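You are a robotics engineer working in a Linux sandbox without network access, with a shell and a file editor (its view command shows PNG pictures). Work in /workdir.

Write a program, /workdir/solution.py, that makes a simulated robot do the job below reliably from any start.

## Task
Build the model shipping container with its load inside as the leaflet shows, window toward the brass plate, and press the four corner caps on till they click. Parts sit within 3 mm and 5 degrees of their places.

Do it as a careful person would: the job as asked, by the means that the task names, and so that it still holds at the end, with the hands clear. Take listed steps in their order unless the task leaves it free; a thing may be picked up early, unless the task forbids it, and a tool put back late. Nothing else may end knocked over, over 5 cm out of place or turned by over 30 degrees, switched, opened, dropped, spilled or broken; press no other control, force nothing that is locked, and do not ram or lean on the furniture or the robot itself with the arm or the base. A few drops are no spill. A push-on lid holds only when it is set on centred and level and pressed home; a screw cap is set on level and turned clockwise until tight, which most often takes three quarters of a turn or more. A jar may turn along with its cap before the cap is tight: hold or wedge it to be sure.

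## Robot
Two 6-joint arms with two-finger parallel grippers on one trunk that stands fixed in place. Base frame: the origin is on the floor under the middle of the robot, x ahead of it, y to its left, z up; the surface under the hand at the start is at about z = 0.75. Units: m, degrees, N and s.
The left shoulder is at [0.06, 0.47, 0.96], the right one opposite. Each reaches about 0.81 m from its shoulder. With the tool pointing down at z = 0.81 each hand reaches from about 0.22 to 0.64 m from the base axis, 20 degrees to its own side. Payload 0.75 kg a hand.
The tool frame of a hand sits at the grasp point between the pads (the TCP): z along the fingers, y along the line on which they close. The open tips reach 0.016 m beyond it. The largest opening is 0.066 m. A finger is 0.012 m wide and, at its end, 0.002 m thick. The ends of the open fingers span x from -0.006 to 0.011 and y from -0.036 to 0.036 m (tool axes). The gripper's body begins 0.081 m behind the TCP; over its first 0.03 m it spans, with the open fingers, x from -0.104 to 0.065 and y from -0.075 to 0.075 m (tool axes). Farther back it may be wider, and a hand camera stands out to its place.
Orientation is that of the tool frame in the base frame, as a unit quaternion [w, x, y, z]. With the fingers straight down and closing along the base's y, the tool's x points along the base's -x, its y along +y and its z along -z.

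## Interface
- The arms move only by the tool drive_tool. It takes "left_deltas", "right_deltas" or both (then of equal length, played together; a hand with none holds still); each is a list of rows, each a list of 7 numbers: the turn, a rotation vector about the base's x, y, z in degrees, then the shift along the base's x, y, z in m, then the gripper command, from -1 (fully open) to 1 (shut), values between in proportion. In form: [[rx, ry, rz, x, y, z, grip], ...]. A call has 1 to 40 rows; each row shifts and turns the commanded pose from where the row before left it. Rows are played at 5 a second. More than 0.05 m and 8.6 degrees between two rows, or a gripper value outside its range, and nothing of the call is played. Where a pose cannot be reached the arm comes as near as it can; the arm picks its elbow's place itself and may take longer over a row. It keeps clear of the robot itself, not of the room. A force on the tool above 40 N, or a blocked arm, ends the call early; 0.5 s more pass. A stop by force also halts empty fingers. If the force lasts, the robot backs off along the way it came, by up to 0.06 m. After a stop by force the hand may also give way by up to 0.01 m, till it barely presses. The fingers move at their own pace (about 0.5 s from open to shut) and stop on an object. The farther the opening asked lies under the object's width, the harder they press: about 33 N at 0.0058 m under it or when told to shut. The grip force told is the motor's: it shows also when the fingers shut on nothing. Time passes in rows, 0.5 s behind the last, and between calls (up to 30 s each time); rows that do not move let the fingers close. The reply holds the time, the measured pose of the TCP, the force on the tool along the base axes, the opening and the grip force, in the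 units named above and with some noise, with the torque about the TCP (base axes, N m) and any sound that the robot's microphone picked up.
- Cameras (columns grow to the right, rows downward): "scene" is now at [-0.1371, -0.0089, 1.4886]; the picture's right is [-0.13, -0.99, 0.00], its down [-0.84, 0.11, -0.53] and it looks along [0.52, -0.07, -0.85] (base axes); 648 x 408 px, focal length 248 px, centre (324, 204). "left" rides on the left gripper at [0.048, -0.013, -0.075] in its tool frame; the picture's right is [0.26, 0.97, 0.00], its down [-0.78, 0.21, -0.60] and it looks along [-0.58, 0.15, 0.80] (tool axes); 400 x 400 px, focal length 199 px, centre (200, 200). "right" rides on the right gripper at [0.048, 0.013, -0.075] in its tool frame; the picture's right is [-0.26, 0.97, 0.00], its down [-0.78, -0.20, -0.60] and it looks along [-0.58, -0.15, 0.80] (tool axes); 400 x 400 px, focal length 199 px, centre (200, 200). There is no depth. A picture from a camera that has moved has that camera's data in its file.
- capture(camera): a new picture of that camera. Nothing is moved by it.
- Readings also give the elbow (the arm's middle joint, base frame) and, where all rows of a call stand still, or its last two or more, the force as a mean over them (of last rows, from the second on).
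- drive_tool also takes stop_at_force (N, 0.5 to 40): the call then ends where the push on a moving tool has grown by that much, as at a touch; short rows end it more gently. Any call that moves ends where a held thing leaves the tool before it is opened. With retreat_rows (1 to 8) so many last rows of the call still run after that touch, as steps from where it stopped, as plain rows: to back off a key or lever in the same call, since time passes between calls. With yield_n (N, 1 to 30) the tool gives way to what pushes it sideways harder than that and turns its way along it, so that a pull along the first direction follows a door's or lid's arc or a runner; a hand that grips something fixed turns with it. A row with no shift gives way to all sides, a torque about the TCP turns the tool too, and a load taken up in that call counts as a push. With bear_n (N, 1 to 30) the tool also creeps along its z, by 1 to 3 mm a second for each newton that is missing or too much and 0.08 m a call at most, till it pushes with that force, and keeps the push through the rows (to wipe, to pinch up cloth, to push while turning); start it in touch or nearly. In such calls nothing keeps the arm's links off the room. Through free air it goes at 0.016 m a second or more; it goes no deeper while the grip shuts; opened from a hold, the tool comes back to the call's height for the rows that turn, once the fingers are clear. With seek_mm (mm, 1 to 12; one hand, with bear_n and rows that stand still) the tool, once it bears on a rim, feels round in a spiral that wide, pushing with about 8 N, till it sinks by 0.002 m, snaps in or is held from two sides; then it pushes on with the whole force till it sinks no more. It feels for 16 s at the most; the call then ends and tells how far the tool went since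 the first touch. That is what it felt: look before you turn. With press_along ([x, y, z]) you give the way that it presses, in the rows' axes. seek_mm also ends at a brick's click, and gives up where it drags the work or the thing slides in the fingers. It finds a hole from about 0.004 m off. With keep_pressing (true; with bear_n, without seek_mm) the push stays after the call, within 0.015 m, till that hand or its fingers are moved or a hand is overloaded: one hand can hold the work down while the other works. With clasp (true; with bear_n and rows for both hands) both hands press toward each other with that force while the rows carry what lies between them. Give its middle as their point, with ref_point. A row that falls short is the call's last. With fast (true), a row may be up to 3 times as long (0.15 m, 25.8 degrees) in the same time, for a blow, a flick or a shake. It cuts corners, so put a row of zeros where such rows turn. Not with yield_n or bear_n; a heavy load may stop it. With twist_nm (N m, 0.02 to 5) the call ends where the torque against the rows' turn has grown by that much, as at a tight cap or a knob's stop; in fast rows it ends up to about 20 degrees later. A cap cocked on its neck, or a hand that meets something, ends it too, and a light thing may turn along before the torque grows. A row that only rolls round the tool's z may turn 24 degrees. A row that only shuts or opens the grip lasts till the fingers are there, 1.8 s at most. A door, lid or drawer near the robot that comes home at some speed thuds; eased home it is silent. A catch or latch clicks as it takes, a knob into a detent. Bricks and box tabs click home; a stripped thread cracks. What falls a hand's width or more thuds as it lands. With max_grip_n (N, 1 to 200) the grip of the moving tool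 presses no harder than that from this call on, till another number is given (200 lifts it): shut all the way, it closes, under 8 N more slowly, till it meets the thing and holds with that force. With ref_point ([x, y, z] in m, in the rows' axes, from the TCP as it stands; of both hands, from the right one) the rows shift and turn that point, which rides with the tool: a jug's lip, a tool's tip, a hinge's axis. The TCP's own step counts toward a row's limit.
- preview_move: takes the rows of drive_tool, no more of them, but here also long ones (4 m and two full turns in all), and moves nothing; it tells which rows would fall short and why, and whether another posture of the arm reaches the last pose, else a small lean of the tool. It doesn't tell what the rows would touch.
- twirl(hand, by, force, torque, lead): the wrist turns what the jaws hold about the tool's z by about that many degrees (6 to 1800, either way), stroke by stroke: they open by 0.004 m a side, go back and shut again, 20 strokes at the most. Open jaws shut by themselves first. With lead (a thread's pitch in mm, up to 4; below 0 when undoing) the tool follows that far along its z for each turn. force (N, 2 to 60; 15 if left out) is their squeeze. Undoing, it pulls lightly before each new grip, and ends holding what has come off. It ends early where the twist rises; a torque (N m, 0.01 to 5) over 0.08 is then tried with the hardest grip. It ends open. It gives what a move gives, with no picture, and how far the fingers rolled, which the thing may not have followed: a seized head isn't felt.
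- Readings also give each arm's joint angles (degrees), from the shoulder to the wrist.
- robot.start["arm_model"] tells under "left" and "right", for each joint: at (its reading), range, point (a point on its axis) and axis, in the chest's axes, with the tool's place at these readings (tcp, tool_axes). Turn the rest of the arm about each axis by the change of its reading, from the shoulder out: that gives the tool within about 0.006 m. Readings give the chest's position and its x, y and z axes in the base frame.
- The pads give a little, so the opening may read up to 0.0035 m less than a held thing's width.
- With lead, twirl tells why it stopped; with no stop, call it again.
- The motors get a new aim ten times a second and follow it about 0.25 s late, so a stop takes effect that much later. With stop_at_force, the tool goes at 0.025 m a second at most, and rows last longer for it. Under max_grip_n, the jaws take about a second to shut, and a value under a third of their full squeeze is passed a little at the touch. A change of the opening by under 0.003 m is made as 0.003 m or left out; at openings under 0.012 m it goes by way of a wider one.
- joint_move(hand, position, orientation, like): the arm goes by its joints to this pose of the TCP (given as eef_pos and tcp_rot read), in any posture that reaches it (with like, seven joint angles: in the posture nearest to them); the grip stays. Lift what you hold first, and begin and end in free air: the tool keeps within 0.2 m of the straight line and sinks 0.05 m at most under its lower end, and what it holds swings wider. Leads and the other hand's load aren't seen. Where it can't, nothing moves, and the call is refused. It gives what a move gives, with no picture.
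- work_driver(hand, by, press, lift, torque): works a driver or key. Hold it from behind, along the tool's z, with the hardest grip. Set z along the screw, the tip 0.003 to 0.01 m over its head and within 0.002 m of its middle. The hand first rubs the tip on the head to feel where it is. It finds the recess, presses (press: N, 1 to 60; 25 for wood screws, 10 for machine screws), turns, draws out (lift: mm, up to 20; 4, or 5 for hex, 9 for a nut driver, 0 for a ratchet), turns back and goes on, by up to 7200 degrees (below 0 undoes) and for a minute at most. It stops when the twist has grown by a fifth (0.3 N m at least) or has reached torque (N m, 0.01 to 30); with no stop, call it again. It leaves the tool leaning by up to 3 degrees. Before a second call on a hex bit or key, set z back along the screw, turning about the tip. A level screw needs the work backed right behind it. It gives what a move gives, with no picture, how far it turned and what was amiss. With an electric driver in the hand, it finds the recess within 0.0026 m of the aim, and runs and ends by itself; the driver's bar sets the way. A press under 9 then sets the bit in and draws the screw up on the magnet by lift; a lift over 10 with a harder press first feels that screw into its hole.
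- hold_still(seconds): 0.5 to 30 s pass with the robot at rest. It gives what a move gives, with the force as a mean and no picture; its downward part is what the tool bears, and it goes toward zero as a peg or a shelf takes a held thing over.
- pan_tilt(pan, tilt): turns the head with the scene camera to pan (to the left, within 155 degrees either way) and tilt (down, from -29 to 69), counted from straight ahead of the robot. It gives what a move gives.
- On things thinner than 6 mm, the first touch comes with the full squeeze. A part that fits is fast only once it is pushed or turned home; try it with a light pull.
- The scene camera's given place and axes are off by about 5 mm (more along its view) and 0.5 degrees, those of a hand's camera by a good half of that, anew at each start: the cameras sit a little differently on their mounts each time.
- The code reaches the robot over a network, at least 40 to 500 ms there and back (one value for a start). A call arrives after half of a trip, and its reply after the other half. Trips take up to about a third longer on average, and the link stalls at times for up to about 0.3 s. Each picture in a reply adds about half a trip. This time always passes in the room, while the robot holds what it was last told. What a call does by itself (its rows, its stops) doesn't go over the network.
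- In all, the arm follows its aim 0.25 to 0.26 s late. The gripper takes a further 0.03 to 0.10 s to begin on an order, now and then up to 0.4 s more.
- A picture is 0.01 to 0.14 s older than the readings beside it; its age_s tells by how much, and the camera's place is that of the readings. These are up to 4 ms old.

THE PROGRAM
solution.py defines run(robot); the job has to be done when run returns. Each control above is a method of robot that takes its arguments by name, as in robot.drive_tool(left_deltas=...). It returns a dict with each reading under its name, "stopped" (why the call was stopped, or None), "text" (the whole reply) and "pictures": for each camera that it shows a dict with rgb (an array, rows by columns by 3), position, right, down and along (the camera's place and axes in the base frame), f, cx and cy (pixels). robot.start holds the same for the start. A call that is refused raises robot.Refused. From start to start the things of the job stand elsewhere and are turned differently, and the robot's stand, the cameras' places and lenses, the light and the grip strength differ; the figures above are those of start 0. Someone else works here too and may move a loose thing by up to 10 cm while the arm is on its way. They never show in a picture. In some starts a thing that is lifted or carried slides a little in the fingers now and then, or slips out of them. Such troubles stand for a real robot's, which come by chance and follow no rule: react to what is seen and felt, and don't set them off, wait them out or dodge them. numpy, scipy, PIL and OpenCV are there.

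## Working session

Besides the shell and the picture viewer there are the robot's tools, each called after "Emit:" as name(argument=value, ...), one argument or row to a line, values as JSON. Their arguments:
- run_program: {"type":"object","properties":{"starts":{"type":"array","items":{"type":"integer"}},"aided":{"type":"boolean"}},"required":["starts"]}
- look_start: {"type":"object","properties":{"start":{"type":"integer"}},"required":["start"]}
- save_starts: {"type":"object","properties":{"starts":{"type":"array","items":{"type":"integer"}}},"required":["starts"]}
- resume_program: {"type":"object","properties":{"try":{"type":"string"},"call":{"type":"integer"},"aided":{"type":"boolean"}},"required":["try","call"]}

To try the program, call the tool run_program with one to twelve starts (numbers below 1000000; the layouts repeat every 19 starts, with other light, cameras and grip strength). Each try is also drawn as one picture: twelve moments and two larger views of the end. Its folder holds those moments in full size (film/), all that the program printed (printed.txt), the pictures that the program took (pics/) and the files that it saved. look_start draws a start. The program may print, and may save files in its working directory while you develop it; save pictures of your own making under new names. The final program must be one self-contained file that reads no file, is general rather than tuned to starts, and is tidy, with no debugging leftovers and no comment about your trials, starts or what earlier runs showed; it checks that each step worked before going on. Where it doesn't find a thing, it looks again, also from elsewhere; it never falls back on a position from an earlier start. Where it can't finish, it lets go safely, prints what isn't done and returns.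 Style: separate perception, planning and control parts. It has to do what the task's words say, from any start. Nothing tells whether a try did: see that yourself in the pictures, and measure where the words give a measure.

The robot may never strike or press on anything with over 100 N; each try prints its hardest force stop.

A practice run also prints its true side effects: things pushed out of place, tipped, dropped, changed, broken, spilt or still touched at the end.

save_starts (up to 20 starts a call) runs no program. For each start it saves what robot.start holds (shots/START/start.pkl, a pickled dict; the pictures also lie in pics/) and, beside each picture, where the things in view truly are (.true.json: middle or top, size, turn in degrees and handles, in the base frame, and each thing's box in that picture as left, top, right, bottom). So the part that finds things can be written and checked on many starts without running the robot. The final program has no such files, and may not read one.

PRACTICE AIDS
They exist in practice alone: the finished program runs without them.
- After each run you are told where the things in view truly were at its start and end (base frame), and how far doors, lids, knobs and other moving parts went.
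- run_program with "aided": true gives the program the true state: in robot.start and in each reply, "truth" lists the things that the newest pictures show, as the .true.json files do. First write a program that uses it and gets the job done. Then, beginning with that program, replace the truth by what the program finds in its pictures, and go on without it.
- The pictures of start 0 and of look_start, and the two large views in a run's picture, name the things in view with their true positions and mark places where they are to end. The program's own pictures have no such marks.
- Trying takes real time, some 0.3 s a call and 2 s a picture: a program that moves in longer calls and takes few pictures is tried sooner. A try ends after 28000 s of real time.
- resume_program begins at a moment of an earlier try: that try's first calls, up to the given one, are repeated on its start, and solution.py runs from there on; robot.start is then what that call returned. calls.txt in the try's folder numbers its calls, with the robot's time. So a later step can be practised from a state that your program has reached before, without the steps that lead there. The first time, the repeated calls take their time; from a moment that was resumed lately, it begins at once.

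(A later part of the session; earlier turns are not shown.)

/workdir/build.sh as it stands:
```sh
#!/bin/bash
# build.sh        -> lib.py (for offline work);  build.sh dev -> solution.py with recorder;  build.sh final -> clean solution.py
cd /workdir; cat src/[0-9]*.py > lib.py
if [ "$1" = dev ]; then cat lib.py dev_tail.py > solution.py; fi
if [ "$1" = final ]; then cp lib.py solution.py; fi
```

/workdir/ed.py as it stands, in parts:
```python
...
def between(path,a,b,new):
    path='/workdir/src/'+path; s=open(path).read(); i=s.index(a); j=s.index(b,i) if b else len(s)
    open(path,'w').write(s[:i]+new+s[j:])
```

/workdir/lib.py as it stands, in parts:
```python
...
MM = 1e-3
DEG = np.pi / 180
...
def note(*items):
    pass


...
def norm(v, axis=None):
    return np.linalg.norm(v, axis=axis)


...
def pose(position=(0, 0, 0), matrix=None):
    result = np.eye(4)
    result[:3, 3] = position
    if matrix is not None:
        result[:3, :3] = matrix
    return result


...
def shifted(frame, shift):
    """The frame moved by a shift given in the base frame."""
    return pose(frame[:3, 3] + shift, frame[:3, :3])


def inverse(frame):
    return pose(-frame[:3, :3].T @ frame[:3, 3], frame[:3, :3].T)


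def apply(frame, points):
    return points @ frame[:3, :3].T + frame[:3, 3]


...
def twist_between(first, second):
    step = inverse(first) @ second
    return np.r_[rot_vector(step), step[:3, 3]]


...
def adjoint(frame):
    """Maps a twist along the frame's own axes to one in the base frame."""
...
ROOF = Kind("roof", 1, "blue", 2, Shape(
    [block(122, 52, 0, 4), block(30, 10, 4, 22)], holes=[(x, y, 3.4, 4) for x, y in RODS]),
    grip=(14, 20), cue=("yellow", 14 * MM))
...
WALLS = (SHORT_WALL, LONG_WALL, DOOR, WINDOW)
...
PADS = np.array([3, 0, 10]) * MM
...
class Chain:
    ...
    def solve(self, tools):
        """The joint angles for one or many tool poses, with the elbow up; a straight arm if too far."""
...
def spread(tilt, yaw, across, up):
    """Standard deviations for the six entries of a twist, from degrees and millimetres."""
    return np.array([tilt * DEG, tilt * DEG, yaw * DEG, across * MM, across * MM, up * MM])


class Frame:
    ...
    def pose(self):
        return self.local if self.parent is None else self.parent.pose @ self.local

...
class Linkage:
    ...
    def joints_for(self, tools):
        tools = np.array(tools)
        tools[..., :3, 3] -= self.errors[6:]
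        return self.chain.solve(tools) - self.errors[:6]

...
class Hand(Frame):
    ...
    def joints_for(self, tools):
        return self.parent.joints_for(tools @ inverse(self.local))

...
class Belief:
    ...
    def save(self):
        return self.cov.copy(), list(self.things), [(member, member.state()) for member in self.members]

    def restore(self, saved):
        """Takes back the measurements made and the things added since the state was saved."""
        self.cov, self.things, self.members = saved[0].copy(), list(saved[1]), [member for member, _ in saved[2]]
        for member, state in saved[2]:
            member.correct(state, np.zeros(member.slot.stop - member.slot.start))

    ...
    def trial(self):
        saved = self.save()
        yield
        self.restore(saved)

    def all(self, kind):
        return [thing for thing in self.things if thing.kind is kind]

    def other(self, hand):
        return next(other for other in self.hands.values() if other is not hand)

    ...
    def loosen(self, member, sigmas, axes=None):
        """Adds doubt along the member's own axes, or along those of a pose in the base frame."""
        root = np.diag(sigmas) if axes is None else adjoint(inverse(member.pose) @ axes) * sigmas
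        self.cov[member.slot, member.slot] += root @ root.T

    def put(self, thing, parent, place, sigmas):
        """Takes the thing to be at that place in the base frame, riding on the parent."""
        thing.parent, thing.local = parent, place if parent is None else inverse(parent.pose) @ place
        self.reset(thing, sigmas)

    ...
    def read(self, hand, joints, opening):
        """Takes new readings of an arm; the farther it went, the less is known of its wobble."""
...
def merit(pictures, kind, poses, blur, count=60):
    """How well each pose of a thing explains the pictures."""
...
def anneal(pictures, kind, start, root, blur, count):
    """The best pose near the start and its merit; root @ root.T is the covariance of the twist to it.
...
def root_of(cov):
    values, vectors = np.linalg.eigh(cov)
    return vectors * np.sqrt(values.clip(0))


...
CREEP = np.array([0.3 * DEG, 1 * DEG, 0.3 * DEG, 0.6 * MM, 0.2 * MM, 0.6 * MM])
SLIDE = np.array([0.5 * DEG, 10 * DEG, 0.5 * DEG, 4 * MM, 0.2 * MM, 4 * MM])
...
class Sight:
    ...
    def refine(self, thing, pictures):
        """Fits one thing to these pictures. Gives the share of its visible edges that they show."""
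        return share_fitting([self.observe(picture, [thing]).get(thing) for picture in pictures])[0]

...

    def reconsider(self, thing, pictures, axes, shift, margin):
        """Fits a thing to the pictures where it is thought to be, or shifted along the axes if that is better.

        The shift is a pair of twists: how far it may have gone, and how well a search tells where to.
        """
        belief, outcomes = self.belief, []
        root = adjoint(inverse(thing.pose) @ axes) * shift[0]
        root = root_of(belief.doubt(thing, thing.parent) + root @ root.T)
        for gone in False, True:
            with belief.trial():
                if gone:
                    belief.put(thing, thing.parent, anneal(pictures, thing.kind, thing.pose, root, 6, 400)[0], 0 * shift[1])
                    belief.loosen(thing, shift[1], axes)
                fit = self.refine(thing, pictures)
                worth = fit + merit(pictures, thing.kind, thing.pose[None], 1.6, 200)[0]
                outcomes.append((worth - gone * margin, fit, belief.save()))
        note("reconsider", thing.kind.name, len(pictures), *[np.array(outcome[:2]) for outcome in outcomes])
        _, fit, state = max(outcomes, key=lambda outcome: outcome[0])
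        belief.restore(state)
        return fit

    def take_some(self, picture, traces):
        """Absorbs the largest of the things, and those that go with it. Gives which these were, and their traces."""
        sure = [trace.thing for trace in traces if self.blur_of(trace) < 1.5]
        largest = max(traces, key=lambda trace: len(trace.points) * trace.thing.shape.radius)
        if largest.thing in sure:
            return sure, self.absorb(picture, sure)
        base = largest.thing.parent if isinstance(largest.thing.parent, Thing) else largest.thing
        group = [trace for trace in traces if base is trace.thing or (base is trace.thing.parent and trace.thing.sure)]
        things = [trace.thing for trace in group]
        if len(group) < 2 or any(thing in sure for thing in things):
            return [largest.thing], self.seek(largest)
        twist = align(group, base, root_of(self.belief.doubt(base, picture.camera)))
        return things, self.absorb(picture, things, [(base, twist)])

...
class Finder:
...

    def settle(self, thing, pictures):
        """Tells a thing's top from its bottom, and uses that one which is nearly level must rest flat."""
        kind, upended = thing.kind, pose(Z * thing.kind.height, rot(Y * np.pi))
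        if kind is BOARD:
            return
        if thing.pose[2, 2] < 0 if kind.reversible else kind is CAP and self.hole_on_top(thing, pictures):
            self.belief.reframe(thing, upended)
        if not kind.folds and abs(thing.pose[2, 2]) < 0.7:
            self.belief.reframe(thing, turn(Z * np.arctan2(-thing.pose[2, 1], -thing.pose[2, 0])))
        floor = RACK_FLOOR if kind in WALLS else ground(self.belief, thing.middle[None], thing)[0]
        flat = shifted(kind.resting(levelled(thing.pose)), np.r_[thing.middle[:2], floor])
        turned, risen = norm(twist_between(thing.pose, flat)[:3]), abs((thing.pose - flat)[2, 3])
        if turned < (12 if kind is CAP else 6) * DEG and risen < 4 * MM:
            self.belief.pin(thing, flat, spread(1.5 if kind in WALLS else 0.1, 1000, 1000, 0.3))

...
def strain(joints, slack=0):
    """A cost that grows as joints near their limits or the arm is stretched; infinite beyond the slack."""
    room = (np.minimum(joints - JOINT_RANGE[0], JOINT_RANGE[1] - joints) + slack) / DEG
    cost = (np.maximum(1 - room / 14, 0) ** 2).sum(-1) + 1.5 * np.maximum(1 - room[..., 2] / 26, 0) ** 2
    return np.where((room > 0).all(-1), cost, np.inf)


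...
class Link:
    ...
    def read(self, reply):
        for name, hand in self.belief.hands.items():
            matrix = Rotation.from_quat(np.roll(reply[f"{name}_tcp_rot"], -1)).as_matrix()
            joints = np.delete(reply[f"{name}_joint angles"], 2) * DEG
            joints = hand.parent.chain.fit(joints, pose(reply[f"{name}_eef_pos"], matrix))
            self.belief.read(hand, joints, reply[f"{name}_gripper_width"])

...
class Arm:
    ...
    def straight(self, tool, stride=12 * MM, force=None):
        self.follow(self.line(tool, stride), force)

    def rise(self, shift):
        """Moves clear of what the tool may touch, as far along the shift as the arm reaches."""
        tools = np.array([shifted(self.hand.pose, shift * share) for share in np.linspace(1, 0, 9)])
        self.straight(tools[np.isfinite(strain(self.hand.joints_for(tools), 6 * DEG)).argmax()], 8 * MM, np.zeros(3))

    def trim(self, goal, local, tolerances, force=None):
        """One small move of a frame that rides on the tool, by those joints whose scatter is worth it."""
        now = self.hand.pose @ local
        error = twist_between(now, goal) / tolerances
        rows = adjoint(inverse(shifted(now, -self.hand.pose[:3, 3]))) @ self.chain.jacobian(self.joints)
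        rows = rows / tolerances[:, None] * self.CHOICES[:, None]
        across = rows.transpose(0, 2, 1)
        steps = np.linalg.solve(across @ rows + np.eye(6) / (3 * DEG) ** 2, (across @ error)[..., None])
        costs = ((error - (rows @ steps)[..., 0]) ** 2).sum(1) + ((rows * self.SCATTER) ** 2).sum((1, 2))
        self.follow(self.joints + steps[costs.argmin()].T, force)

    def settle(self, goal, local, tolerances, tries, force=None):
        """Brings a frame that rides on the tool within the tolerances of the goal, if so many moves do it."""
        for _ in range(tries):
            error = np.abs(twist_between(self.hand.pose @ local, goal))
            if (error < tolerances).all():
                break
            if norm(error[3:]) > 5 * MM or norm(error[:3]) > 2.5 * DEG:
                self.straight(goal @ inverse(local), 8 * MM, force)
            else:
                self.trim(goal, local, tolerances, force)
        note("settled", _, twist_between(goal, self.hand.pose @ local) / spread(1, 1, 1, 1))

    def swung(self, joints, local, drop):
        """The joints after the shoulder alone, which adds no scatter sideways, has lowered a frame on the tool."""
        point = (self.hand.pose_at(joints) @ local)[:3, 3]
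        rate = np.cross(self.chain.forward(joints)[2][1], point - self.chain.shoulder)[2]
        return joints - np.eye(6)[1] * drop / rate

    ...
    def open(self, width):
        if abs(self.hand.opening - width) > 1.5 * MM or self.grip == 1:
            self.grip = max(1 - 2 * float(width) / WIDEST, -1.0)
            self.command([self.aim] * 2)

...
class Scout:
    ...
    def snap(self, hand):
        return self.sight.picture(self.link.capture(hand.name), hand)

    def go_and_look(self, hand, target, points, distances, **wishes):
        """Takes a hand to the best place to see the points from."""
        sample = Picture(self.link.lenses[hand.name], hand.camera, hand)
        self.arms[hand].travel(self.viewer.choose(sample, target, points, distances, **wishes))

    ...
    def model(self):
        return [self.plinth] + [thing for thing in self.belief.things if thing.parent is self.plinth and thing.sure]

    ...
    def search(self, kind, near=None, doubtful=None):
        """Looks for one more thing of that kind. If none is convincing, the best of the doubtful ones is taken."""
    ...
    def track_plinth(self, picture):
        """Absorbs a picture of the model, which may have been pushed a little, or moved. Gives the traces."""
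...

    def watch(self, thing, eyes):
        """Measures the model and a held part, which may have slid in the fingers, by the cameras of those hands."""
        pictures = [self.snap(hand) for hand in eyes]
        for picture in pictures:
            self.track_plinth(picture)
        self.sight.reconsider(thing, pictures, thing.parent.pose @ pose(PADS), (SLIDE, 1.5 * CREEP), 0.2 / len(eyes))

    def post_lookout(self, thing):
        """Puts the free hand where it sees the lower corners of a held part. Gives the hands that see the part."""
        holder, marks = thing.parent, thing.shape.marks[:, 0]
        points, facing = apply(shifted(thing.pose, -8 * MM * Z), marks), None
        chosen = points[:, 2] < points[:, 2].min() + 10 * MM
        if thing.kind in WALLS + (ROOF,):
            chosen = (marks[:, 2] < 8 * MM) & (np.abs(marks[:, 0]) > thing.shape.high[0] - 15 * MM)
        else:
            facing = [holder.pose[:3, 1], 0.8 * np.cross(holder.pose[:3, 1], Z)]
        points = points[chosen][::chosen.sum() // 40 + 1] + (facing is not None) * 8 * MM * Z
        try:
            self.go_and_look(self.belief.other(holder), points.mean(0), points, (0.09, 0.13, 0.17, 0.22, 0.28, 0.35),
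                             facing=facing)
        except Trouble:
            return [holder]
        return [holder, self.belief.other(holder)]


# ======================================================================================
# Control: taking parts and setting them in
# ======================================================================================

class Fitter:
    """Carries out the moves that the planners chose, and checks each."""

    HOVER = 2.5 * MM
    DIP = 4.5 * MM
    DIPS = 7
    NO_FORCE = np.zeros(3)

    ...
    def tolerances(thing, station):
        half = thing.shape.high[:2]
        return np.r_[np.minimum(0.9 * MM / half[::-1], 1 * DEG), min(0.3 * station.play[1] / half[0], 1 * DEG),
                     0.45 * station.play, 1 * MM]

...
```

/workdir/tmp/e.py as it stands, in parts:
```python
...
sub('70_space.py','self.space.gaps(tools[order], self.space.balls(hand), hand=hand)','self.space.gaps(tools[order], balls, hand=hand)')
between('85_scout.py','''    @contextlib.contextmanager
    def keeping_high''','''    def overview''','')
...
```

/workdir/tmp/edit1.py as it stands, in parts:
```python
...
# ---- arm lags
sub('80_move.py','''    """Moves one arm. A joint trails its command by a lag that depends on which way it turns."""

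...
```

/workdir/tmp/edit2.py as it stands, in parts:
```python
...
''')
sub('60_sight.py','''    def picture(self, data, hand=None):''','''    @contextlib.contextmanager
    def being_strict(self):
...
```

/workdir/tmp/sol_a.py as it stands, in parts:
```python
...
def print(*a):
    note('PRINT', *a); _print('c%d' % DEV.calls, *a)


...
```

```bash
cd /workdir && for s in 33 37 47 51; do echo "== $s"; grep -nE "lined up (long|win|door|short)|dip (long|win|door|short)|lower (long|win|door|short)|PRINT|miss (long|win|door|short)" runs/020_start$s/log.txt | sed 's/  */ /g' | cut -c1-130 | head -42; done
```

```text
== 33
434:c300 p86 t688 PRINT Trouble: the left arm was stopped (stopped in row 6 (left hand): the held thing left the tool; the command
479:c324 p94 t754 PRINT Trouble: the left arm was stopped (stopped in row 10 (left hand): the held thing left the tool; the comman
746:c553 p148 t1316 lined up short wall 2 [ 0.15 -0.41 0.08 0.74 -0.07 -1.66]
764:c575 p152 t1349 dip short wall [ 0.23 -0.47 -0.04 0.59 0.57 -5.52]
765:c577 p152 t1357 lower short wall 0 [ 0.01 -0.02 -0.12 0.7 0.35 45.83]
766:c578 p152 t1360 lower short wall 0 [-0.06 0.04 -0.07 -0.17 -0.2 11.19]
767:c579 p152 t1362 lower short wall 0 [ 0.02 0.03 -0.04 -0.96 -0.06 1.48]
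787:c597 p157 t1405 lined up long wall 2 [-0.13 -0.79 0.08 -0.7 1.17 -3.05]
805:c620 p161 t1440 dip long wall [-0.73 0.75 0.42 -0.12 2.22 1.3 ]
806:c621 p161 t1442 dip long wall [-1.21 1.03 0.51 -0.57 2.58 -4.72]
807:c623 p161 t1450 lower long wall 0 [ 0.28 -0.09 0.72 -2.67 3.66 50.02]
808:c624 p161 t1454 lower long wall 4 [ 1.53 -1.46 1.62 0.26 10.34 38.22]
809:c625 p161 t1457 lower long wall 8 [ 0.91 -1.15 1.19 1.94 6.2 17.09]
810:c626 p161 t1459 lower long wall 12 [ 0.85 -1.02 0.98 1.85 6.03 13.61]
820:c637 p164 t1482 PRINT Trouble: the model has been moved.
1162:c804 p241 t1942 PRINT Trouble: no grip brings the long wall to its place.
1166:c807 p242 t1953 PRINT Trouble: no grip brings the long wall to its place.
1170:c809 p243 t1956 PRINT Trouble: no grip brings the long wall to its place.
1174:c811 p244 t1958 PRINT Trouble: no grip brings the long wall to its place.
1180:c812 p245 t1958 PRINT Trouble: no grip brings the long wall to its place.
1184:c813 p246 t1958 PRINT Trouble: no grip brings the long wall to its place.
1188:c814 p247 t1958 PRINT Trouble: no grip brings the long wall to its place.
1192:c815 p248 t1958 PRINT Trouble: no grip brings the long wall to its place.
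1196:c816 p249 t1958 PRINT Trouble: no grip brings the long wall to its place.
1202:c817 p250 t1958 PRINT Trouble: no grip brings the long wall to its place.
1206:c818 p251 t1958 PRINT Trouble: no grip brings the long wall to its place.
1210:c819 p252 t1958 PRINT Trouble: no grip brings the long wall to its place.
1214:c820 p253 t1958 PRINT Trouble: no grip brings the long wall to its place.
1218:c821 p254 t1958 PRINT Trouble: no grip brings the long wall to its place.
1220:c823 p255 t1969 PRINT Not done: long wall, window, door, roof, cap, cap, cap, cap.
== 37
680:c548 p140 t1214 lined up short wall 2 [ 0.16 -0.02 -0.05 -1.28 0.38 2.06]
697:c562 p144 t1236 dip short wall [ 0.99 0.7 -0.03 -1.04 1.03 -5.31]
698:c564 p144 t1244 lower short wall 0 [ 0.03 -0.01 0.01 0.5 0.55 43.14]
699:c565 p144 t1247 lower short wall 0 [-0.02 -0.15 -0.18 0.41 -0.93 6.91]
700:c566 p144 t1249 lower short wall 0 [0.05 0.08 0.07 0.04 0.29 1.04]
720:c585 p149 t1296 lined up long wall 2 [ 0.19 0.79 -0.65 2.62 1.05 -4.59]
729:c594 p151 t1311 dip long wall [-0.03 -0.2 0.3 -1.13 -2.01 -3.52]
730:c596 p151 t1322 lower long wall 0 [ 1.44 1.2 0.37 -10.61 0.26 62.19]
731:c597 p151 t1325 lower long wall 4 [ 2.38 2.17 -0.08 -11.82 3.72 60.63]
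732:c598 p151 t1328 lower long wall 8 [ 2.39 2.16 0.01 -12.13 4.4 57.72]
733:c599 p151 t1332 lower long wall 12 [ 2.32 2.06 0.08 -12.07 4.2 50.65]
734:c600 p151 t1335 PRINT Trying again, as the long wall is stuck.
743:c608 p154 t1361 lined up long wall 2 [ -0.15 9.85 -0.51 -16.78 0.82 2.16]
751:c613 p156 t1376 lined up long wall 2 [ 0.83 3.58 0.31 -4.52 2.47 -11.63]
759:c618 p158 t1391 lined up long wall 2 [-0.47 -0.09 -0.13 2.57 -0.04 -1.67]
776:c631 p162 t1411 dip long wall [-0.69 -0.17 0.06 0.2 -0.34 -3.48]
777:c633 p162 t1420 lower long wall 0 [-0.02 -0.1 0.02 0.2 0.74 47.76]
778:c634 p162 t1423 lower long wall 0 [-0.06 -0.12 0.02 0.66 -0.4 12.19]
779:c635 p162 t1425 lower long wall 0 [ 0.19 0.07 0.12 -0.5 1.06 1.34]
799:c653 p167 t1468 lined up window 2 [-0.29 0.38 -0.2 -2.37 -0.92 -2.65]
817:c676 p171 t1505 dip window [-0.39 -0.34 0.01 1.5 -0.74 -5.18]
818:c678 p171 t1515 lower window 0 [-0.26 -0.05 -0.06 0.75 -0.03 45.5 ]
819:c679 p171 t1518 lower window 0 [-0.15 -0.35 -0.16 1.2 0.58 9.9 ]
820:c680 p171 t1521 lower window 0 [ 0.07 -0.1 0.05 0.99 -0.31 0.36]
840:c700 p176 t1562 lined up door 2 [ 0.39 -0.3 0.24 0.26 -0.49 -1.18]
849:c709 p178 t1578 dip door [-0.16 1.02 0.01 -0.69 -0.75 -4.44]
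850:c711 p178 t1586 lower door 0 [-0.03 0.04 0. 0.77 -0.23 46.39]
851:c712 p178 t1590 lower door 0 [-0.02 -0.08 0.05 -0.26 -0.41 11.26]
852:c713 p178 t1592 lower door 0 [ 0.019 -0.085 -0.063 0.289 -0.043 0.428]
1085:c919 p228 t2138 PRINT The container is built.
== 47
206:c77 p29 t216 PRINT While sliding the plinth, the model has been moved.
673:c498 p128 t1239 lined up short wall 2 [ 0.43 0.1 -0.49 0.07 1.59 -1.2 ]
682:c502 p130 t1246 dip short wall [ 0.65 0.41 0.16 -1.4 1.29 -6.38]
683:c504 p130 t1254 lower short wall 0 [ 0.01 0.02 -0.2 0.6 -0.18 42.97]
684:c505 p130 t1257 lower short wall 0 [ 0.06 0.04 -0.04 -0.6 0.98 8.15]
685:c506 p130 t1259 lower short wall 0 [-0. 0.01 -0.07 -0.54 0.95 1.84]
705:c523 p135 t1298 lined up long wall 2 [ 0.08 -0.36 -0.47 1.25 0.92 1.15]
724:c538 p139 t1322 dip long wall [-0.24 -0.27 0.28 1.48 -0.66 -4.32]
725:c540 p139 t1330 lower long wall 0 [-0.03 -0.15 0.04 0.21 0.38 46.19]
726:c541 p139 t1333 lower long wall 0 [ 0. -0.02 -0.23 -0.13 0. 10.58]
727:c542 p139 t1335 lower long wall 0 [ 0.14 0.12 -0.11 -0.37 0.86 1.41]
747:c563 p144 t1380 lined up window 2 [ 0.34 0.5 -0.12 -1.1 2.8 -0.34]
756:c567 p146 t1386 dip window [ 0.06 0.1 0.07 0.86 0.52 -0.99]
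757:c568 p146 t1389 dip window [-0.29 -0.59 -0.24 3.5 1.21 -5.07]
758:c570 p146 t1397 lower window 0 [ 0.44 0.12 -0.64 4.76 4.84 56.97]
759:c571 p146 t1400 lower window 4 [ 0.9 1.38 -0.29 -3.39 4.56 37.51]
760:c572 p146 t1403 lower window 8 [ 0.88 1.58 -0.36 -7.3 4.04 13.55]
761:c573 p146 t1406 lower window 12 [ 1.13 1.66 -0.21 -7.82 4.37 12.48]
765:c575 p147 t1411 PRINT Trying again, as the model has been moved.
770:c583 p150 t1436 PRINT Trouble: the model has been moved.
778:c589 p152 t1460 lined up window 2 [ -0.5 0.57 -0.06 -4.39 -0.31 -17.3 ]
786:c594 p154 t1478 lined up window 2 [ 0.25 6.08 1.42 -2.46 0.57 -7.43]
794:c599 p156 t1496 lined up window 2 [ 0.17 0.31 0.08 -2.45 0.78 -1.72]
803:c608 p158 t1511 PRINT Trying again, as the window has slid in the fingers.
812:c616 p161 t1543 lined up window 2 [ 0.12 10.79 0.55 -10.71 -0.49 -6.64]
820:c621 p163 t1561 lined up window 2 [ 0.13 -9.63 -2.06 3.12 -0.08 -0.48]
828:c626 p165 t1579 lined up window 2 [ 0.02 -0.41 -0.44 -0.61 -0.83 0.76]
845:c639 p169 t1599 dip window [ 0.75 -0.03 -0.44 -0.81 2.86 -1.92]
846:c640 p169 t1601 lower window 0 [-0.29 -0.09 -0.03 1.11 -2.75 2.19]
847:c641 p169 t1603 lower window 4 [-0.29 -0.1 -0.02 1.1 -1.53 2.03]
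848:c642 p169 t1606 lower window 8 [-0.1 -0.1 -0.08 0.89 -0.9 2.08]
849:c643 p169 t1608 lower window 12 [-0.21 0. -0.11 0.12 -1.56 1.8 ]
1225:c807 p243 t2032 PRINT Trouble: the fingers missed the window.
1503:c927 p297 t2344 PRINT Trouble: the fingers missed the window.
1529:c947 p302 t2400 PRINT Trouble: the fingers missed the window.
1800:c1077 p361 t2728 lined up door 2 [ 0.4 -1.72 -0.07 -0.36 0.3 7.22]
1818:c1098 p365 t2761 dip door [-0.28 0.41 -0.06 -0.68 -0. -4.89]
1819:c1100 p365 t2770 lower door 0 [-0.07 -0.06 -0.07 0.61 0.14 45.87]
1820:c1101 p365 t2773 lower door 0 [ 0.19 -0.02 0.04 0.32 1.13 10.42]
1821:c1102 p365 t2776 lower door 0 [ 0.13 -0.1 0.11 0.13 0.33 1.47]
1848:c1112 p370 t2798 PRINT Trouble: no grip brings the window to its place.
1852:c1114 p371 t2806 PRINT Trouble: no grip brings the window to its place.
== 51
714:c526 p142 t1216 lined up short wall 2 [-0.24 0.18 -0.39 0.01 -0.68 -0.94]
723:c532 p144 t1225 dip short wall [ 0.26 -0.32 -0.03 0.6 0.4 -5.22]
724:c534 p144 t1233 lower short wall 0 [ 0.06 -0.11 0.06 1.31 0.13 43.56]
725:c535 p144 t1236 lower short wall 0 [ 0.15 -0.03 0.08 0.19 0.46 7.42]
726:c536 p144 t1238 lower short wall 0 [ 0.082 -0.105 0.13 0.093 0.231 0.619]
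746:c554 p149 t1279 lined up long wall 2 [-0.12 0.01 -0.19 0.21 1.01 3.47]
764:c577 p153 t1313 dip long wall [-0.84 0.57 -0.19 0.67 -1.32 -5.09]
765:c579 p153 t1320 lower long wall 0 [-0.25 0.02 -0.02 0.23 -0.15 43.16]
766:c580 p153 t1323 lower long wall 0 [-0.1 0.01 -0.01 -0.47 -0.3 4.99]
767:c581 p153 t1326 lower long wall 0 [ 0.02 0.09 -0.03 -0.73 0.37 3.5 ]
768:c582 p153 t1328 lower long wall 4 [ 0.04 0.06 0.04 -0.41 0.42 0.9 ]
798:c606 p160 t1381 lined up window 2 [ 0.13 -0.13 0.15 1.33 0.86 3.14]
818:c624 p164 t1408 dip window [ 0.42 0.07 -0.01 0.02 1.11 0.19]
819:c625 p164 t1410 dip window [-0.17 -0.18 -0.17 1.28 0.49 -5.56]
820:c627 p164 t1417 lower window 0 [ 1.63 0.28 -0.77 7.95 7.67 62.5 ]
821:c628 p164 t1421 lower window 4 [ 1.42 0.24 -0.74 4.43 5.94 43.8 ]
822:c629 p164 t1424 lower window 8 [ 0.69 0.21 -0.51 0.82 2.9 15.74]
823:c630 p164 t1427 lower window 12 [ 0.9 0.21 -0.54 -0.08 3.45 8.09]
827:c632 p165 t1431 PRINT Trying again, as the model has been moved.
832:c640 p168 t1458 PRINT Trouble: the model has been moved.
840:c646 p170 t1480 lined up window 2 [ -0.19 -19.18 -0.47 17.82 0.52 21.14]
848:c651 p172 t1494 lined up window 2 [ -1.16 7.73 0.83 -13.13 -2.34 7.89]
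856:c656 p174 t1507 lined up window 2 [ 0.047 -0.55 -0.053 0.253 -0.621 -0.181]
865:c665 p176 t1520 dip window [ 0.5 -0.12 -0.07 0.4 2.12 -3.48]
866:c666 p176 t1523 lower window 0 [-0.05 -0.01 -0.02 -0.03 -0.7 0.91]
908:c686 p184 t1579 PRINT Trouble: no grip brings the window to its place.
912:c688 p185 t1587 PRINT Trouble: no grip brings the window to its place.
916:c690 p186 t1590 PRINT Trouble: no grip brings the window to its place.
920:c692 p187 t1592 PRINT Trouble: no grip brings the window to its place.
940:c708 p192 t1631 lined up door 2 [ 0.23 0.58 0.1 -1.01 -0.25 0.26]
949:c717 p194 t1645 dip door [-0.2 0.82 0.18 -1.38 -0.25 -4.34]
950:c719 p194 t1653 lower door 0 [ 0.08 0.09 -0.08 0.22 -0.27 45.64]
951:c720 p194 t1656 lower door 0 [ 0.1 -0.03 0.03 0.04 -0.03 11.12]
952:c721 p194 t1659 lower door 0 [-0.09 -0.02 -0.11 0.66 -0.85 0.27]
963:c729 p196 t1670 PRINT Trouble: no grip brings the window to its place.
967:c731 p197 t1673 PRINT Trouble: no grip brings the window to its place.
971:c733 p198 t1676 PRINT Trouble: no grip brings the window to its place.
975:c735 p199 t1679 PRINT Trouble: no grip brings the window to its place.
979:c737 p200 t1682 PRINT Trouble: no grip brings the window to its place.
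985:c739 p201 t1684 PRINT Trouble: no grip brings the window to its place.
989:c741 p202 t1687 PRINT Trouble: no grip brings the window to its place.
993:c743 p203 t1690 PRINT Trouble: no grip brings the window to its place.
```

```bash
cd /workdir && cat > tmp/k1.py <<'EOF'
import re,glob,collections,numpy as np
def vec(l): return np.array([float(x) for x in re.findall(r'\[([^\]]*)\]',l)[0].split()])
rows=collections.defaultdict(list); low=collections.defaultdict(list)
for f in sorted(glob.glob('/workdir/runs/020_*/log.txt')+glob.glob('/workdir/runs/018_*/log.txt')):
    L=[l for l in open(f).read().splitlines() if '  saw' not in l]
    for i,l in enumerate(L):
        m=re.search(r' dip ([a-z ]+) \[',l)
        if m and 'dip' not in L[i-1]:
            j=i-1
            while 'settled' not in L[j]: j-=1
            n=int(L[j].split('settled')[1].split()[0]); second=' dip ' in L[i+1]
            miss=' miss ' in L[i+1+second]
            rows[m.group(1)].append((f[14:25],l.split()[0],n,vec(L[j]),vec(l),second,miss,j==i-1))
        m=re.search(r' lower ([a-z ]+) (\d+) \[',l)
        if m: low[m.group(1)].append((f[14:25],l.split()[0],int(m.group(2)),vec(l)))
for k,r in rows.items():
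    print(k,len(r),'second',sum(x[5] for x in r),'miss',sum(x[6] for x in r),'n=5:',sum(x[2]==5 for x in r),'unseen',sum(x[7] for x in r))
for k in 'long wall','window':
    for x in rows[k]:
        e=x[3]; print(k[:4],x[0],x[1],x[2],'lat %.2f along %.2f z %.1f piv %.2f'%(abs(e[4])+abs(e[2])*1.87,e[3],e[5],e[1]),'| dip',x[4][3:],'second'*x[5],'MISS'*x[6])
for k,r in low.items():
    d=np.array([np.hypot(*x[3][3:5]) for x in r]); print(k,len(r),np.percentile(d,[50,90,97,100]).round(1),[(x[0],x[1],x[2],round(float(np.hypot(*x[3][3:5])),1)) for x in r if np.hypot(*x[3][3:5])>2.5][:8] if k not in('long wall','window') else '')
EOF
python3 tmp/k1.py
```

```text
pallet 113 second 71 miss 42 n=5: 47 unseen 32
bin 47 second 7 miss 2 n=5: 19 unseen 7
marble block 23 second 2 miss 0 n=5: 11 unseen 6
drum 22 second 1 miss 0 n=5: 5 unseen 2
post 95 second 15 miss 7 n=5: 44 unseen 20
short wall 22 second 3 miss 0 n=5: 10 unseen 8
long wall 24 second 2 miss 0 n=5: 15 unseen 9
window 24 second 3 miss 0 n=5: 15 unseen 6
door 23 second 5 miss 2 n=5: 10 unseen 9
roof 18 second 0 miss 0 n=5: 14 unseen 8
cap 69 second 10 miss 3 n=5: 32 unseen 8
long 018_start20 c463 5 lat 0.67 along -0.34 z -0.0 piv -0.54 | dip [ 0.16 -0.98 -4.05]  
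long 018_start22 c459 5 lat 0.79 along 0.30 z 0.5 piv -0.04 | dip [ 0.6  -0.06 -3.69]  
long 018_start23 c555 5 lat 0.67 along -0.02 z -0.9 piv -0.07 | dip [ 0.42 -0.52 -3.7 ]  
long 018_start24 c492 5 lat 0.48 along -0.02 z -1.6 piv 0.18 | dip [ 0.07 -1.22 -3.51]  
long 018_start25 c529 2 lat 0.07 along -0.04 z 0.5 piv -0.03 | dip [-1.87 -1.57 -2.48]  
long 018_start26 c502 5 lat 0.45 along 0.59 z 0.5 piv -0.12 | dip [-0.09 -1.78 -5.29]  
long 018_start27 c497 3 lat 0.40 along 0.22 z 0.1 piv 0.42 | dip [ 0.27 -0.21 -2.89]  
long 018_start28 c713 1 lat 0.08 along 0.05 z -0.1 piv 0.01 | dip [ 0.78 -0.52 -3.94]  
long 018_start29 c555 5 lat 0.42 along 1.56 z -1.2 piv -0.15 | dip [ 1.08 -0.73 -4.6 ]  
long 018_start29 c601 5 lat 0.19 along -0.71 z 0.3 piv 0.05 | dip [ 0.19 -0.87 -5.96]  
long 018_start30 c519 5 lat 0.45 along -0.17 z 0.6 piv 0.13 | dip [ 0.05 -0.61 -4.73]  
long 020_start31 c490 2 lat 0.26 along -0.36 z 0.2 piv 0.31 | dip [ 1.05 -0.6  -5.37]  
long 020_start33 c620 5 lat 2.98 along 0.07 z 1.1 piv 0.63 | dip [-0.12  2.22  1.3 ] second 
long 020_start34 c453 4 lat 0.35 along 0.26 z -0.8 piv -0.17 | dip [ 0.87 -0.83 -3.86]  
long 020_start35 c524 2 lat 0.20 along 0.36 z 0.1 piv 0.20 | dip [ 0.23 -1.65 -5.17]  
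long 020_start36 c547 4 lat 0.32 along -0.08 z 0.1 piv 0.19 | dip [-0.14 -1.48 -5.21]  
long 020_start37 c594 5 lat 0.04 along 0.81 z -0.8 piv -0.04 | dip [-1.13 -2.01 -3.52]  
long 020_start37 c631 2 lat 0.32 along -0.14 z 0.6 piv 0.04 | dip [ 0.2  -0.34 -3.48]  
long 020_start38 c498 5 lat 0.37 along -0.05 z -0.3 piv 0.06 | dip [ 1.11 -0.86 -6.21]  
long 020_start40 c496 4 lat 0.17 along -0.49 z 0.2 piv -0.02 | dip [-1.34 -1.41 -1.79] second 
long 020_start44 c586 5 lat 0.18 along 0.44 z -1.1 piv 0.14 | dip [-0.16 -0.52 -2.34]  
long 020_start47 c538 5 lat 0.25 along 0.51 z 1.1 piv 0.23 | dip [ 1.48 -0.66 -4.32]  
long 020_start48 c501 5 lat 0.40 along -0.75 z 0.7 piv 0.15 | dip [ 0.5  -0.66 -5.75]  
long 020_start51 c577 5 lat 0.66 along 0.92 z -1.6 piv 0.62 | dip [ 0.67 -1.32 -5.09]  
wind 018_start20 c523 3 lat 0.30 along -0.25 z -0.4 piv -0.06 | dip [-1.11 -0.26 -4.07]  
wind 018_start22 c494 5 lat 0.60 along 0.31 z 0.7 piv -0.11 | dip [ 0.73  0.24 -4.74]  
wind 018_start23 c592 5 lat 0.24 along 0.64 z -0.8 piv -0.04 | dip [ 0.58 -0.45 -3.24]  
wind 018_start24 c516 1 lat 0.15 along -0.00 z -0.6 piv 0.08 | dip [-0.68 -0.73 -5.02]  
wind 018_start25 c558 5 lat 0.35 along -0.21 z 0.9 piv 0.19 | dip [-1.05 -0.97 -2.92]  
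wind 018_start26 c545 5 lat 0.03 along -0.50 z -0.6 piv 0.19 | dip [-1.35 -1.49 -5.44]  
wind 018_start27 c524 4 lat 0.25 along -0.37 z 0.4 piv 0.10 | dip [-0.93 -0.67 -4.58]  
wind 018_start28 c753 5 lat 0.12 along 0.43 z -0.7 piv -0.24 | dip [ 0.18  0.44 -3.15]  
wind 018_start29 c650 5 lat 0.40 along -0.75 z 0.7 piv 0.44 | dip [ 0.37 -0.3  -6.39]  
wind 018_start30 c562 5 lat 0.21 along -0.14 z 0.5 piv -0.08 | dip [-0.71 -1.06 -4.51]  
wind 020_start31 c521 5 lat 0.15 along 0.15 z -0.4 piv 0.14 | dip [ 0.3  -0.17 -3.33]  
wind 020_start34 c492 5 lat 0.29 along 0.27 z 1.2 piv 0.19 | dip [ 0.33 -0.01 -4.83]  
wind 020_start35 c554 5 lat 0.36 along 0.14 z 0.7 piv 0.08 | dip [-0.82 -1.04 -5.9 ]  
wind 020_start36 c574 1 lat 0.22 along 0.22 z -0.0 piv -0.01 | dip [ 0.64 -0.46 -3.71]  
wind 020_start37 c676 5 lat 0.27 along 0.57 z 0.1 piv 0.05 | dip [ 1.5  -0.74 -5.18]  
wind 020_start38 c533 5 lat 0.30 along 0.46 z -0.7 piv -0.19 | dip [ 0.66 -0.76 -4.12]  
wind 020_start40 c545 5 lat 0.71 along 0.07 z -0.6 piv 0.53 | dip [-1.35 -0.68 -2.86]  
wind 020_start44 c613 2 lat 0.20 along -0.35 z 0.3 piv 0.22 | dip [-0.77 -1.18 -3.43]  
wind 020_start47 c567 1 lat 0.18 along -0.24 z -0.1 piv -0.04 | dip [ 0.86  0.52 -0.99] second 
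wind 020_start47 c639 2 lat 0.37 along -0.10 z 0.5 piv -0.11 | dip [-0.81  2.86 -1.92]  
wind 020_start48 c537 2 lat 0.18 along -0.41 z -0.5 piv 0.05 | dip [ 0.65 -0.36 -1.75] second 
wind 020_start48 c586 3 lat 0.30 along 0.40 z -0.1 piv -0.17 | dip [ 0.99 -0.56 -2.8 ]  
wind 020_start51 c624 5 lat 1.23 along -0.05 z -0.2 piv 0.00 | dip [0.02 1.11 0.19] second 
wind 020_start51 c665 5 lat 0.31 along 0.70 z 0.2 piv -0.19 | dip [ 0.4   2.12 -3.48]  
pallet 48 [0.6 1.  1.9 2.5] [('018_start28', 'c219', 4, 2.5)]
bin 22 [0.8 1.5 1.6 1.6] []
marble block 12 [0.5 0.8 1.3 1.5] []
drum 12 [0.6 1.  1.3 1.4] []
post 276 [0.5 0.9 1.1 1.8] []
short wall 68 [0.7 1.2 1.3 1.9] []
long wall 79 [ 0.9  2.5 11.8 12.9] 
window 81 [ 1.  3.  8. 11.] 
door 66 [ 0.7  1.4 12.8 23.6] [('020_start40', 'c600', 0, 10.7), ('020_start40', 'c601', 4, 12.8), ('020_start40', 'c602', 8, 11.9), ('020_start40', 'c603', 12, 23.6), ('020_start40', 'c604', 12, 13.4)]
roof 23 [0.6 1.4 1.8 2. ] []
cap 9 [0.8 2.1 2.5 2.6] [('018_start24', 'c695', 0, 2.6)]
```

```bash
cd /workdir && ./build.sh dev && (python3 tmp/h5.py 0 > tmp/h5a.txt & python3 tmp/h5.py 1 > tmp/h5b.txt; wait); cat tmp/h5a.txt tmp/h5b.txt | grep -E "long|wind" | cut -c1-190
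```

```text
34_0446 long wall  | -217  -80  90: 0.53 0.32 0.68 |  -91 -176 146: 0.20 0.32 0.44 | -108 -135 151: 0.13 0.27 0.38 |  -91 -176 146: 0.20 0.32 0.44 |  -85 -176 162: 0.21 0.32 0.44
34_0475 window     | -223  -81  90: 0.52 0.31 0.67 |  -97 -177 147: 0.20 0.31 0.39 | -130 -159 104: 0.16 0.27 0.28 | -146  134  72: 0.51 0.27 0.29 |  -97 -177 162: 0.18 0.31 0.42
36_0532 long wall  | -238  -42  89: 1.29 0.36 0.96 | -129 -161  65: 0.24 0.35 0.26 | -138 -166 179: 0.30 0.33 0.42 | -129 -161  65: 0.24 0.35 0.26 | -122 -161  81: 0.25 0.35 0.28
36_0570 window     | -226  -65 116: 0.56 0.25 0.47 | -166 -141 142: 0.23 0.27 0.53 | -168 -140  99: 0.19 0.25 0.29 | -166 -141 142: 0.23 0.27 0.53 | -136 -166 163: 0.22 0.30 0.40
38_0490 long wall  | -208  -79 209: 0.56 0.29 0.85 | -155 -142 142: 0.28 0.32 0.47 | -133 -165 180: 0.29 0.33 0.42 | -155 -142 142: 0.28 0.32 0.47 | -149 -142 158: 0.26 0.31 0.47
38_0524 window     | -121   56 113: 0.08 0.15 0.21 | -121  168  68: 0.14 0.28 0.21 | -155  150 100: 0.17 0.25 0.26 | -121  168  68: 0.14 0.28 0.21 | -148  149  76: 0.17 0.27 0.27
40_0481 long wall  |   19  105 131: 0.25 0.26 0.35 |  -10  205  59: 0.19 0.31 0.25 |  -19  205  92: 0.18 0.30 0.26 |  -10  205  59: 0.19 0.31 0.25 |   -4  205  75: 0.18 0.30 0.26
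40_0522 window     |  -22  133 164: 0.15 0.20 0.24 |  -17  205  59: 0.16 0.25 0.24 |  -25  205  99: 0.15 0.24 0.20 |  -17  205  59: 0.16 0.25 0.24 |  -18  205  75: 0.15 0.25 0.23
44_0563 long wall  |  -72  118 151: 0.15 0.24 0.28 |  -82  180  64: 0.14 0.31 0.27 |  -90  180  97: 0.16 0.28 0.29 |  -82  180  64: 0.14 0.31 0.27 |  -75  180  80: 0.16 0.30 0.27
44_0608 window     |  -62   96 121: 0.13 0.20 0.30 |  -88  180  65: 0.11 0.26 0.25 |  -95  180 104: 0.13 0.23 0.26 |  -88  180  65: 0.11 0.26 0.25 |  -88  180  80: 0.11 0.25 0.26
48_0478 long wall  | -117   54 108: 0.10 0.19 0.21 |  -94  132  53: 0.23 0.30 0.21 | -132 -165 178: 0.29 0.31 0.42 |  -94  132  53: 0.23 0.30 0.21 | -134  147  77: 0.18 0.29 0.31
48_0524 window     | -124   54 108: 0.08 0.16 0.21 | -122  164  70: 0.16 0.27 0.21 | -155  147 101: 0.17 0.26 0.26 | -122  164  70: 0.16 0.27 0.21 | -148  147  77: 0.16 0.27 0.27
31_0471 long wall  | -224   92  75: 0.41 0.28 0.52 | -132 -143 159: 0.33 0.34 0.53 | -173 -126 176: 0.33 0.29 0.43 | -132 -143 159: 0.33 0.34 0.53 | -165  100  91: 0.21 0.26 0.31
31_0512 window     |  -82   82 126: 0.11 0.18 0.24 | -101  181  58: 0.12 0.27 0.25 | -109  181  98: 0.10 0.25 0.17 | -101  181  58: 0.12 0.27 0.25 | -102  181  74: 0.12 0.27 0.25
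33_0597 long wall  |    9  107 132: 0.24 0.24 0.32 |  -22  205  60: 0.18 0.31 0.28 |  -31  205  93: 0.17 0.29 0.28 |  -22  205  60: 0.18 0.31 0.28 |  -16  205  76: 0.18 0.29 0.28
35_0505 long wall  |  -47  125 153: 0.18 0.28 0.29 |  -58  188  61: 0.16 0.29 0.27 |  -66  188  94: 0.15 0.28 0.29 |  -58  188  61: 0.16 0.29 0.27 |  -52  188  77: 0.15 0.29 0.28
35_0545 window     |  -31  156  49: 0.24 0.24 0.17 |  -31  156  49: 0.24 0.24 0.17 |  -71  188 102: 0.13 0.21 0.24 |  -31  156  49: 0.24 0.24 0.17 |  -64  188  78: 0.13 0.22 0.24
37_0585 long wall  | -164   98  77: 0.22 0.27 0.29 | -164   98  77: 0.22 0.27 0.29 | -172 -117 176: 0.37 0.28 0.58 | -164   98  77: 0.22 0.27 0.29 | -188 -134  94: 0.33 0.28 0.37
37_0653 window     | -224   93  78: 0.35 0.22 0.46 | -171   97  78: 0.21 0.23 0.21 | -174 -113 105: 0.21 0.24 0.32 | -171   97  78: 0.21 0.23 0.21 | -141 -135 173: 0.23 0.28 0.40
47_0523 long wall  | -212  -84 112: 0.48 0.31 0.52 | -140 -150  58: 0.21 0.33 0.28 | -148 -150  91: 0.20 0.26 0.28 | -140 -150  58: 0.21 0.33 0.28 | -107 -169  79: 0.16 0.33 0.27
47_0563 window     | -218  -83 113: 0.43 0.25 0.38 | -120 -174 144: 0.18 0.29 0.34 | -154 -150  98: 0.16 0.24 0.27 | -120 -174 144: 0.18 0.29 0.34 | -121 -174 160: 0.18 0.28 0.34
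51_0554 long wall  | -151   39 147: 0.32 0.22 0.56 | -162  129  64: 0.29 0.32 0.37 | -146  113 154: 0.23 0.25 0.47 | -162  129  64: 0.29 0.32 0.37 | -156  130  80: 0.25 0.30 0.34
51_0606 window     | -179   36 124: 0.31 0.16 0.37 | -198  155  80: 0.29 0.28 0.39 | -176  129 105: 0.22 0.25 0.24 | -198  155  80: 0.29 0.28 0.39 | -198  155  95: 0.27 0.27 0.38
```

```bash
cd /workdir && python3 - <<'EOF'
import re,numpy as np,collections
d=collections.defaultdict(list)
for l in open('tmp/h5a.txt').readlines()+open('tmp/h5b.txt').readlines():
    k=l[8:18].strip(); d[k].append([[float(x) for x in p.split(':')[1].split()] for p in l.split('|')[1:]])
for k,v in d.items():
    v=np.array(v); print(k,len(v)); 
    for m in range(5): print('   ',m,v[:,m].mean(0).round(2),v[:,m].max(0))
EOF
grep -h "reconsider" runs/018_*/log.txt runs/020_*/log.txt | python3 -c "
import sys,re
n=0
for l in sys.stdin:
    a,b=[[float(x) for x in s.split()] for s in re.findall(r'\[([^\]]*)\]',l)]
    n+=1
    if b[0]>a[0]: print(re.sub(' +',' ',l.strip()))
print(n)" | awk '{print $1,$5,$6,$7,$8,$9,$10,$11,$12,$13}' | head -70
```

```text
short wall 12
    0 [0.17 0.22 0.22] [0.2  0.27 0.43]
    1 [0.19 0.26 0.22] [0.23 0.29 0.25]
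    2 [0.16 0.25 0.24] [0.19 0.28 0.29]
    3 [0.19 0.26 0.23] [0.23 0.29 0.27]
    4 [0.18 0.26 0.27] [0.22 0.29 0.42]
long wall 12
    0 [0.39 0.27 0.49] [1.29 0.36 0.96]
    1 [0.22 0.31 0.33] [0.33 0.35 0.53]
    2 [0.23 0.29 0.38] [0.37 0.33 0.58]
    3 [0.22 0.31 0.33] [0.33 0.35 0.53]
    4 [0.21 0.3  0.32] [0.33 0.35 0.47]
window 11
    0 [0.27 0.21 0.34] [0.56 0.31 0.67]
    1 [0.19 0.27 0.29] [0.29 0.31 0.53]
    2 [0.16 0.24 0.25] [0.22 0.27 0.32]
    3 [0.21 0.26 0.28] [0.51 0.29 0.53]
    4 [0.17 0.27 0.31] [0.27 0.31 0.42]
door 10
    0 [0.18 0.23 0.28] [0.34 0.3  0.41]
    1 [0.17 0.25 0.27] [0.2  0.33 0.35]
    2 [0.16 0.24 0.24] [0.18 0.3  0.33]
    3 [0.17 0.25 0.27] [0.2  0.33 0.35]
    4 [0.16 0.25 0.27] [0.18 0.31 0.35]
c428 short wall 2 [1.6 0.79] [1.67 0.88]  
c442 short wall 2 [1.69 0.85] [1.76 0.96]  
c376 bin 2 [0.734 0.423] [1.66 0.85]   
c413 short wall 2 [1.75 0.9 ] [1.76 0.98] 
c446 long wall 2 [1.91 0.86] [1.94 0.99]  
c259 drum 2 [1.64 0.83] [1.69 0.92]   
c424 post 2 [1.56 0.74] [1.62 0.91]   
c608 long wall 2 [1.53 0.69] [1.73 0.9 ] 
c613 long wall 2 [1.47 0.73] [1.85 0.97]  
c618 long wall 2 [1.65 0.88] [1.76 0.88]  
c457 short wall 2 [1.75 0.85] [1.8 0.97]  
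c569 door 2 [1.37 0.76] [1.44 0.79]   
c617 door 2 [0.416 0.304] [0.646 0.507]   
c973 door 2 [0.526 0.365] [1.31 0.81]   
c978 door 2 [0.411 0.31 ] [1.31 0.79]  
c526 short wall 2 [1.5 0.77] [1.66 0.94]  
c768 cap 2 [1.61 0.84] [1.64 0.9 ]  
c794 cap 2 [1.62 0.77] [1.7 0.91]   
c834 cap 2 [1.37 0.84] [1.39 0.93]   
c381 post 2 [1.58 0.84] [1.7 0.95]   
c589 window 2 [0.703 0.41 ] [1.3 0.64]  
c594 window 2 [1.22 0.58] [1.28 0.61]   
c607 window 2 [1.26 0.6 ] [1.3 0.66]  
c616 window 2 [1.13 0.5 ] [1.36 0.61]  
c621 window 2 [1.29 0.61] [1.55 0.78]   
c1077 door 2 [1.16 0.56] [1.55 0.77]   
c580 window 2 [1.41 0.62] [1.42 0.69]   
c616 door 2 [1.45 0.74] [1.52 0.89]   
c257 bin 2 [1.68 0.8 ] [1.79 0.94]  
c646 window 2 [0.92 0.6 ] [1.23 0.67]  
c651 window 2 [1.11 0.58] [1.18 0.68]   
591         
```

```bash
cd /workdir && cat > tmp/e21.py <<'EOF'
import sys; sys.path.insert(0,'/workdir')
from ed import *
# ---- settle / rise
between('80_move.py','    def rise(self, shift):','    def trim(self',
'''    def farthest(self, tool, shift):
        """The tool pose moved as far along the shift as the arm reaches."""
        tools = np.array([shifted(tool, shift * share) for share in np.linspace(1, 0, 9)])
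        return tools[np.r_[np.isfinite(strain(self.hand.joints_for(tools[:-1]), 6 * DEG)), True].argmax()]

    def rise(self, shift):
        """Moves clear of what the tool may touch."""
        self.straight(self.farthest(self.hand.pose, shift), 8 * MM, np.zeros(3))

''')
between('80_move.py','    def settle(self','    def swung(self',
'''    def settle(self, goal, local, tolerances, tries, force=None):
        """Brings a frame that rides on the tool to the goal, unless it is blocked. Each move widens the tolerances."""
        for moves in range(tries):
            error = np.abs(twist_between(self.hand.pose @ local, goal))
            if (error < tolerances * (1 + 0.1 * moves)).all() or (moves > 2 and norm(error[3:]) > 4 * MM):
                break
            if norm(error[3:]) > 5 * MM or norm(error[:3]) > 2.5 * DEG:
                self.straight(goal @ inverse(local), 8 * MM, force)
            else:
                self.trim(goal, local, tolerances, force)
        note("settled", moves, twist_between(goal, self.hand.pose @ local) / spread(1, 1, 1, 1))

''')
# ---- reconsider
between('60_sight.py','    def reconsider(self','    def take_some(self',
'''    def reconsider(self, thing, pictures, axes, shift, margin):
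        """Fits a thing to the pictures where it is thought to be, or shifted along the axes if that is better.

        The shift is a pair of twists: how far it may have gone, and how well a search tells where to.
        A shift has to be better by the margin, and by more the less likely it is.
        """
        belief, before, outcomes = self.belief, thing.local, []
        root = adjoint(inverse(thing.pose) @ axes) * shift[0]
        doubt = belief.doubt(thing, thing.parent) + root @ root.T
        for gone in False, True:
            with belief.trial():
                if gone:
                    place = anneal(pictures, thing.kind, thing.pose, root_of(doubt), 6, 400)[0]
                    belief.put(thing, thing.parent, place, np.zeros(6))
                    belief.loosen(thing, shift[1], axes)
                fit = self.refine(thing, pictures)
                worth = fit + merit(pictures, thing.kind, thing.pose[None], 1.6, 200)[0]
                step = twist_between(before, thing.local)
                outcomes.append((worth - gone * margin - 0.015 * step @ np.linalg.solve(doubt, step), fit, belief.save()))
        note("reconsider", thing.kind.name, len(pictures), *[np.array(outcome[:2]) for outcome in outcomes],
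             step / spread(1, 1, 1, 1))
        _, fit, state = max(outcomes, key=lambda outcome: outcome[0])
        belief.restore(state)
        return fit

''')
# ---- watch / lookout
between('85_scout.py','    def watch(self',None,
'''    def watch(self, thing, eyes):
        """Measures the model and a held part by the cameras of those hands.

        The part may have slid in the fingers, and then it may hide what should be seen of the model.
        """
        pictures, pads = [self.snap(hand) for hand in eyes], thing.parent.pose @ pose(PADS)
        for last_try in False, True:
            try:
                for picture in pictures:
                    self.track_plinth(picture)
                return
            except Moved:
                if last_try:
                    raise
            finally:
                self.sight.reconsider(thing, pictures, pads, (SLIDE, 1.5 * CREEP), 0.2 / len(eyes))

    def post_lookout(self, thing):
        """Puts the free hand where it sees what matters of a held part. Gives the hands that see the part."""
        holder, marks = thing.parent, thing.shape.marks[:, 0]
        points, ends = apply(thing.pose, marks), np.abs(marks[:, 0]) > thing.shape.high[0] - 9.5 * MM
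        if thing.kind in WALLS:
            points, facing = points[ends] - 12 * MM * Z, [thing.pose[:3, 1]]
        elif thing.kind is ROOF:
            points, facing = points[ends] - 12 * MM * Z, None
        else:
            points = points[points[:, 2] < points[:, 2].min() + 10 * MM]
            facing = [holder.pose[:3, 1], 0.8 * np.cross(holder.pose[:3, 1], Z)]
        points = points[::len(points) // 40 + 1]
        try:
            self.go_and_look(self.belief.other(holder), points.mean(0), points, (0.09, 0.13, 0.17, 0.22, 0.28, 0.35),
                             facing=facing)
        except Trouble:
            return [holder]
        return [holder, self.belief.other(holder)]
''')
EOF
cat ed.py; python3 - <<'EOF'
import sys; sys.path.insert(0,'/workdir')
import lib as m, numpy as np
k=m.ROOF.shape.marks[:,0]*1e3
print(len(k),[( (np.abs(k[:,0])>122-d)&(k[:,2]<8)).sum() for d in (9.5,13,15)], np.unique(np.abs(k[np.abs(k[:,0])>105,0]).round(0)))
EOF
```

```text
def sub(path,a,b,n=1):
    path='/workdir/src/'+path if '/' not in path and path[0].isdigit() else path
    s=open(path).read(); assert s.count(a)>=1,(path,a); assert n!=1 or s.count(a)==1,('many',path,a)
    open(path,'w').write(s.replace(a,b))
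def between(path,a,b,new):
    path='/workdir/src/'+path; s=open(path).read(); i=s.index(a); j=s.index(b,i) if b else len(s)
    open(path,'w').write(s[:i]+new+s[j:])
1138 [np.int64(360), np.int64(412), np.int64(420)] [106. 108. 109. 110. 111. 112. 114. 115. 116. 117. 118. 120. 121. 122.]
```

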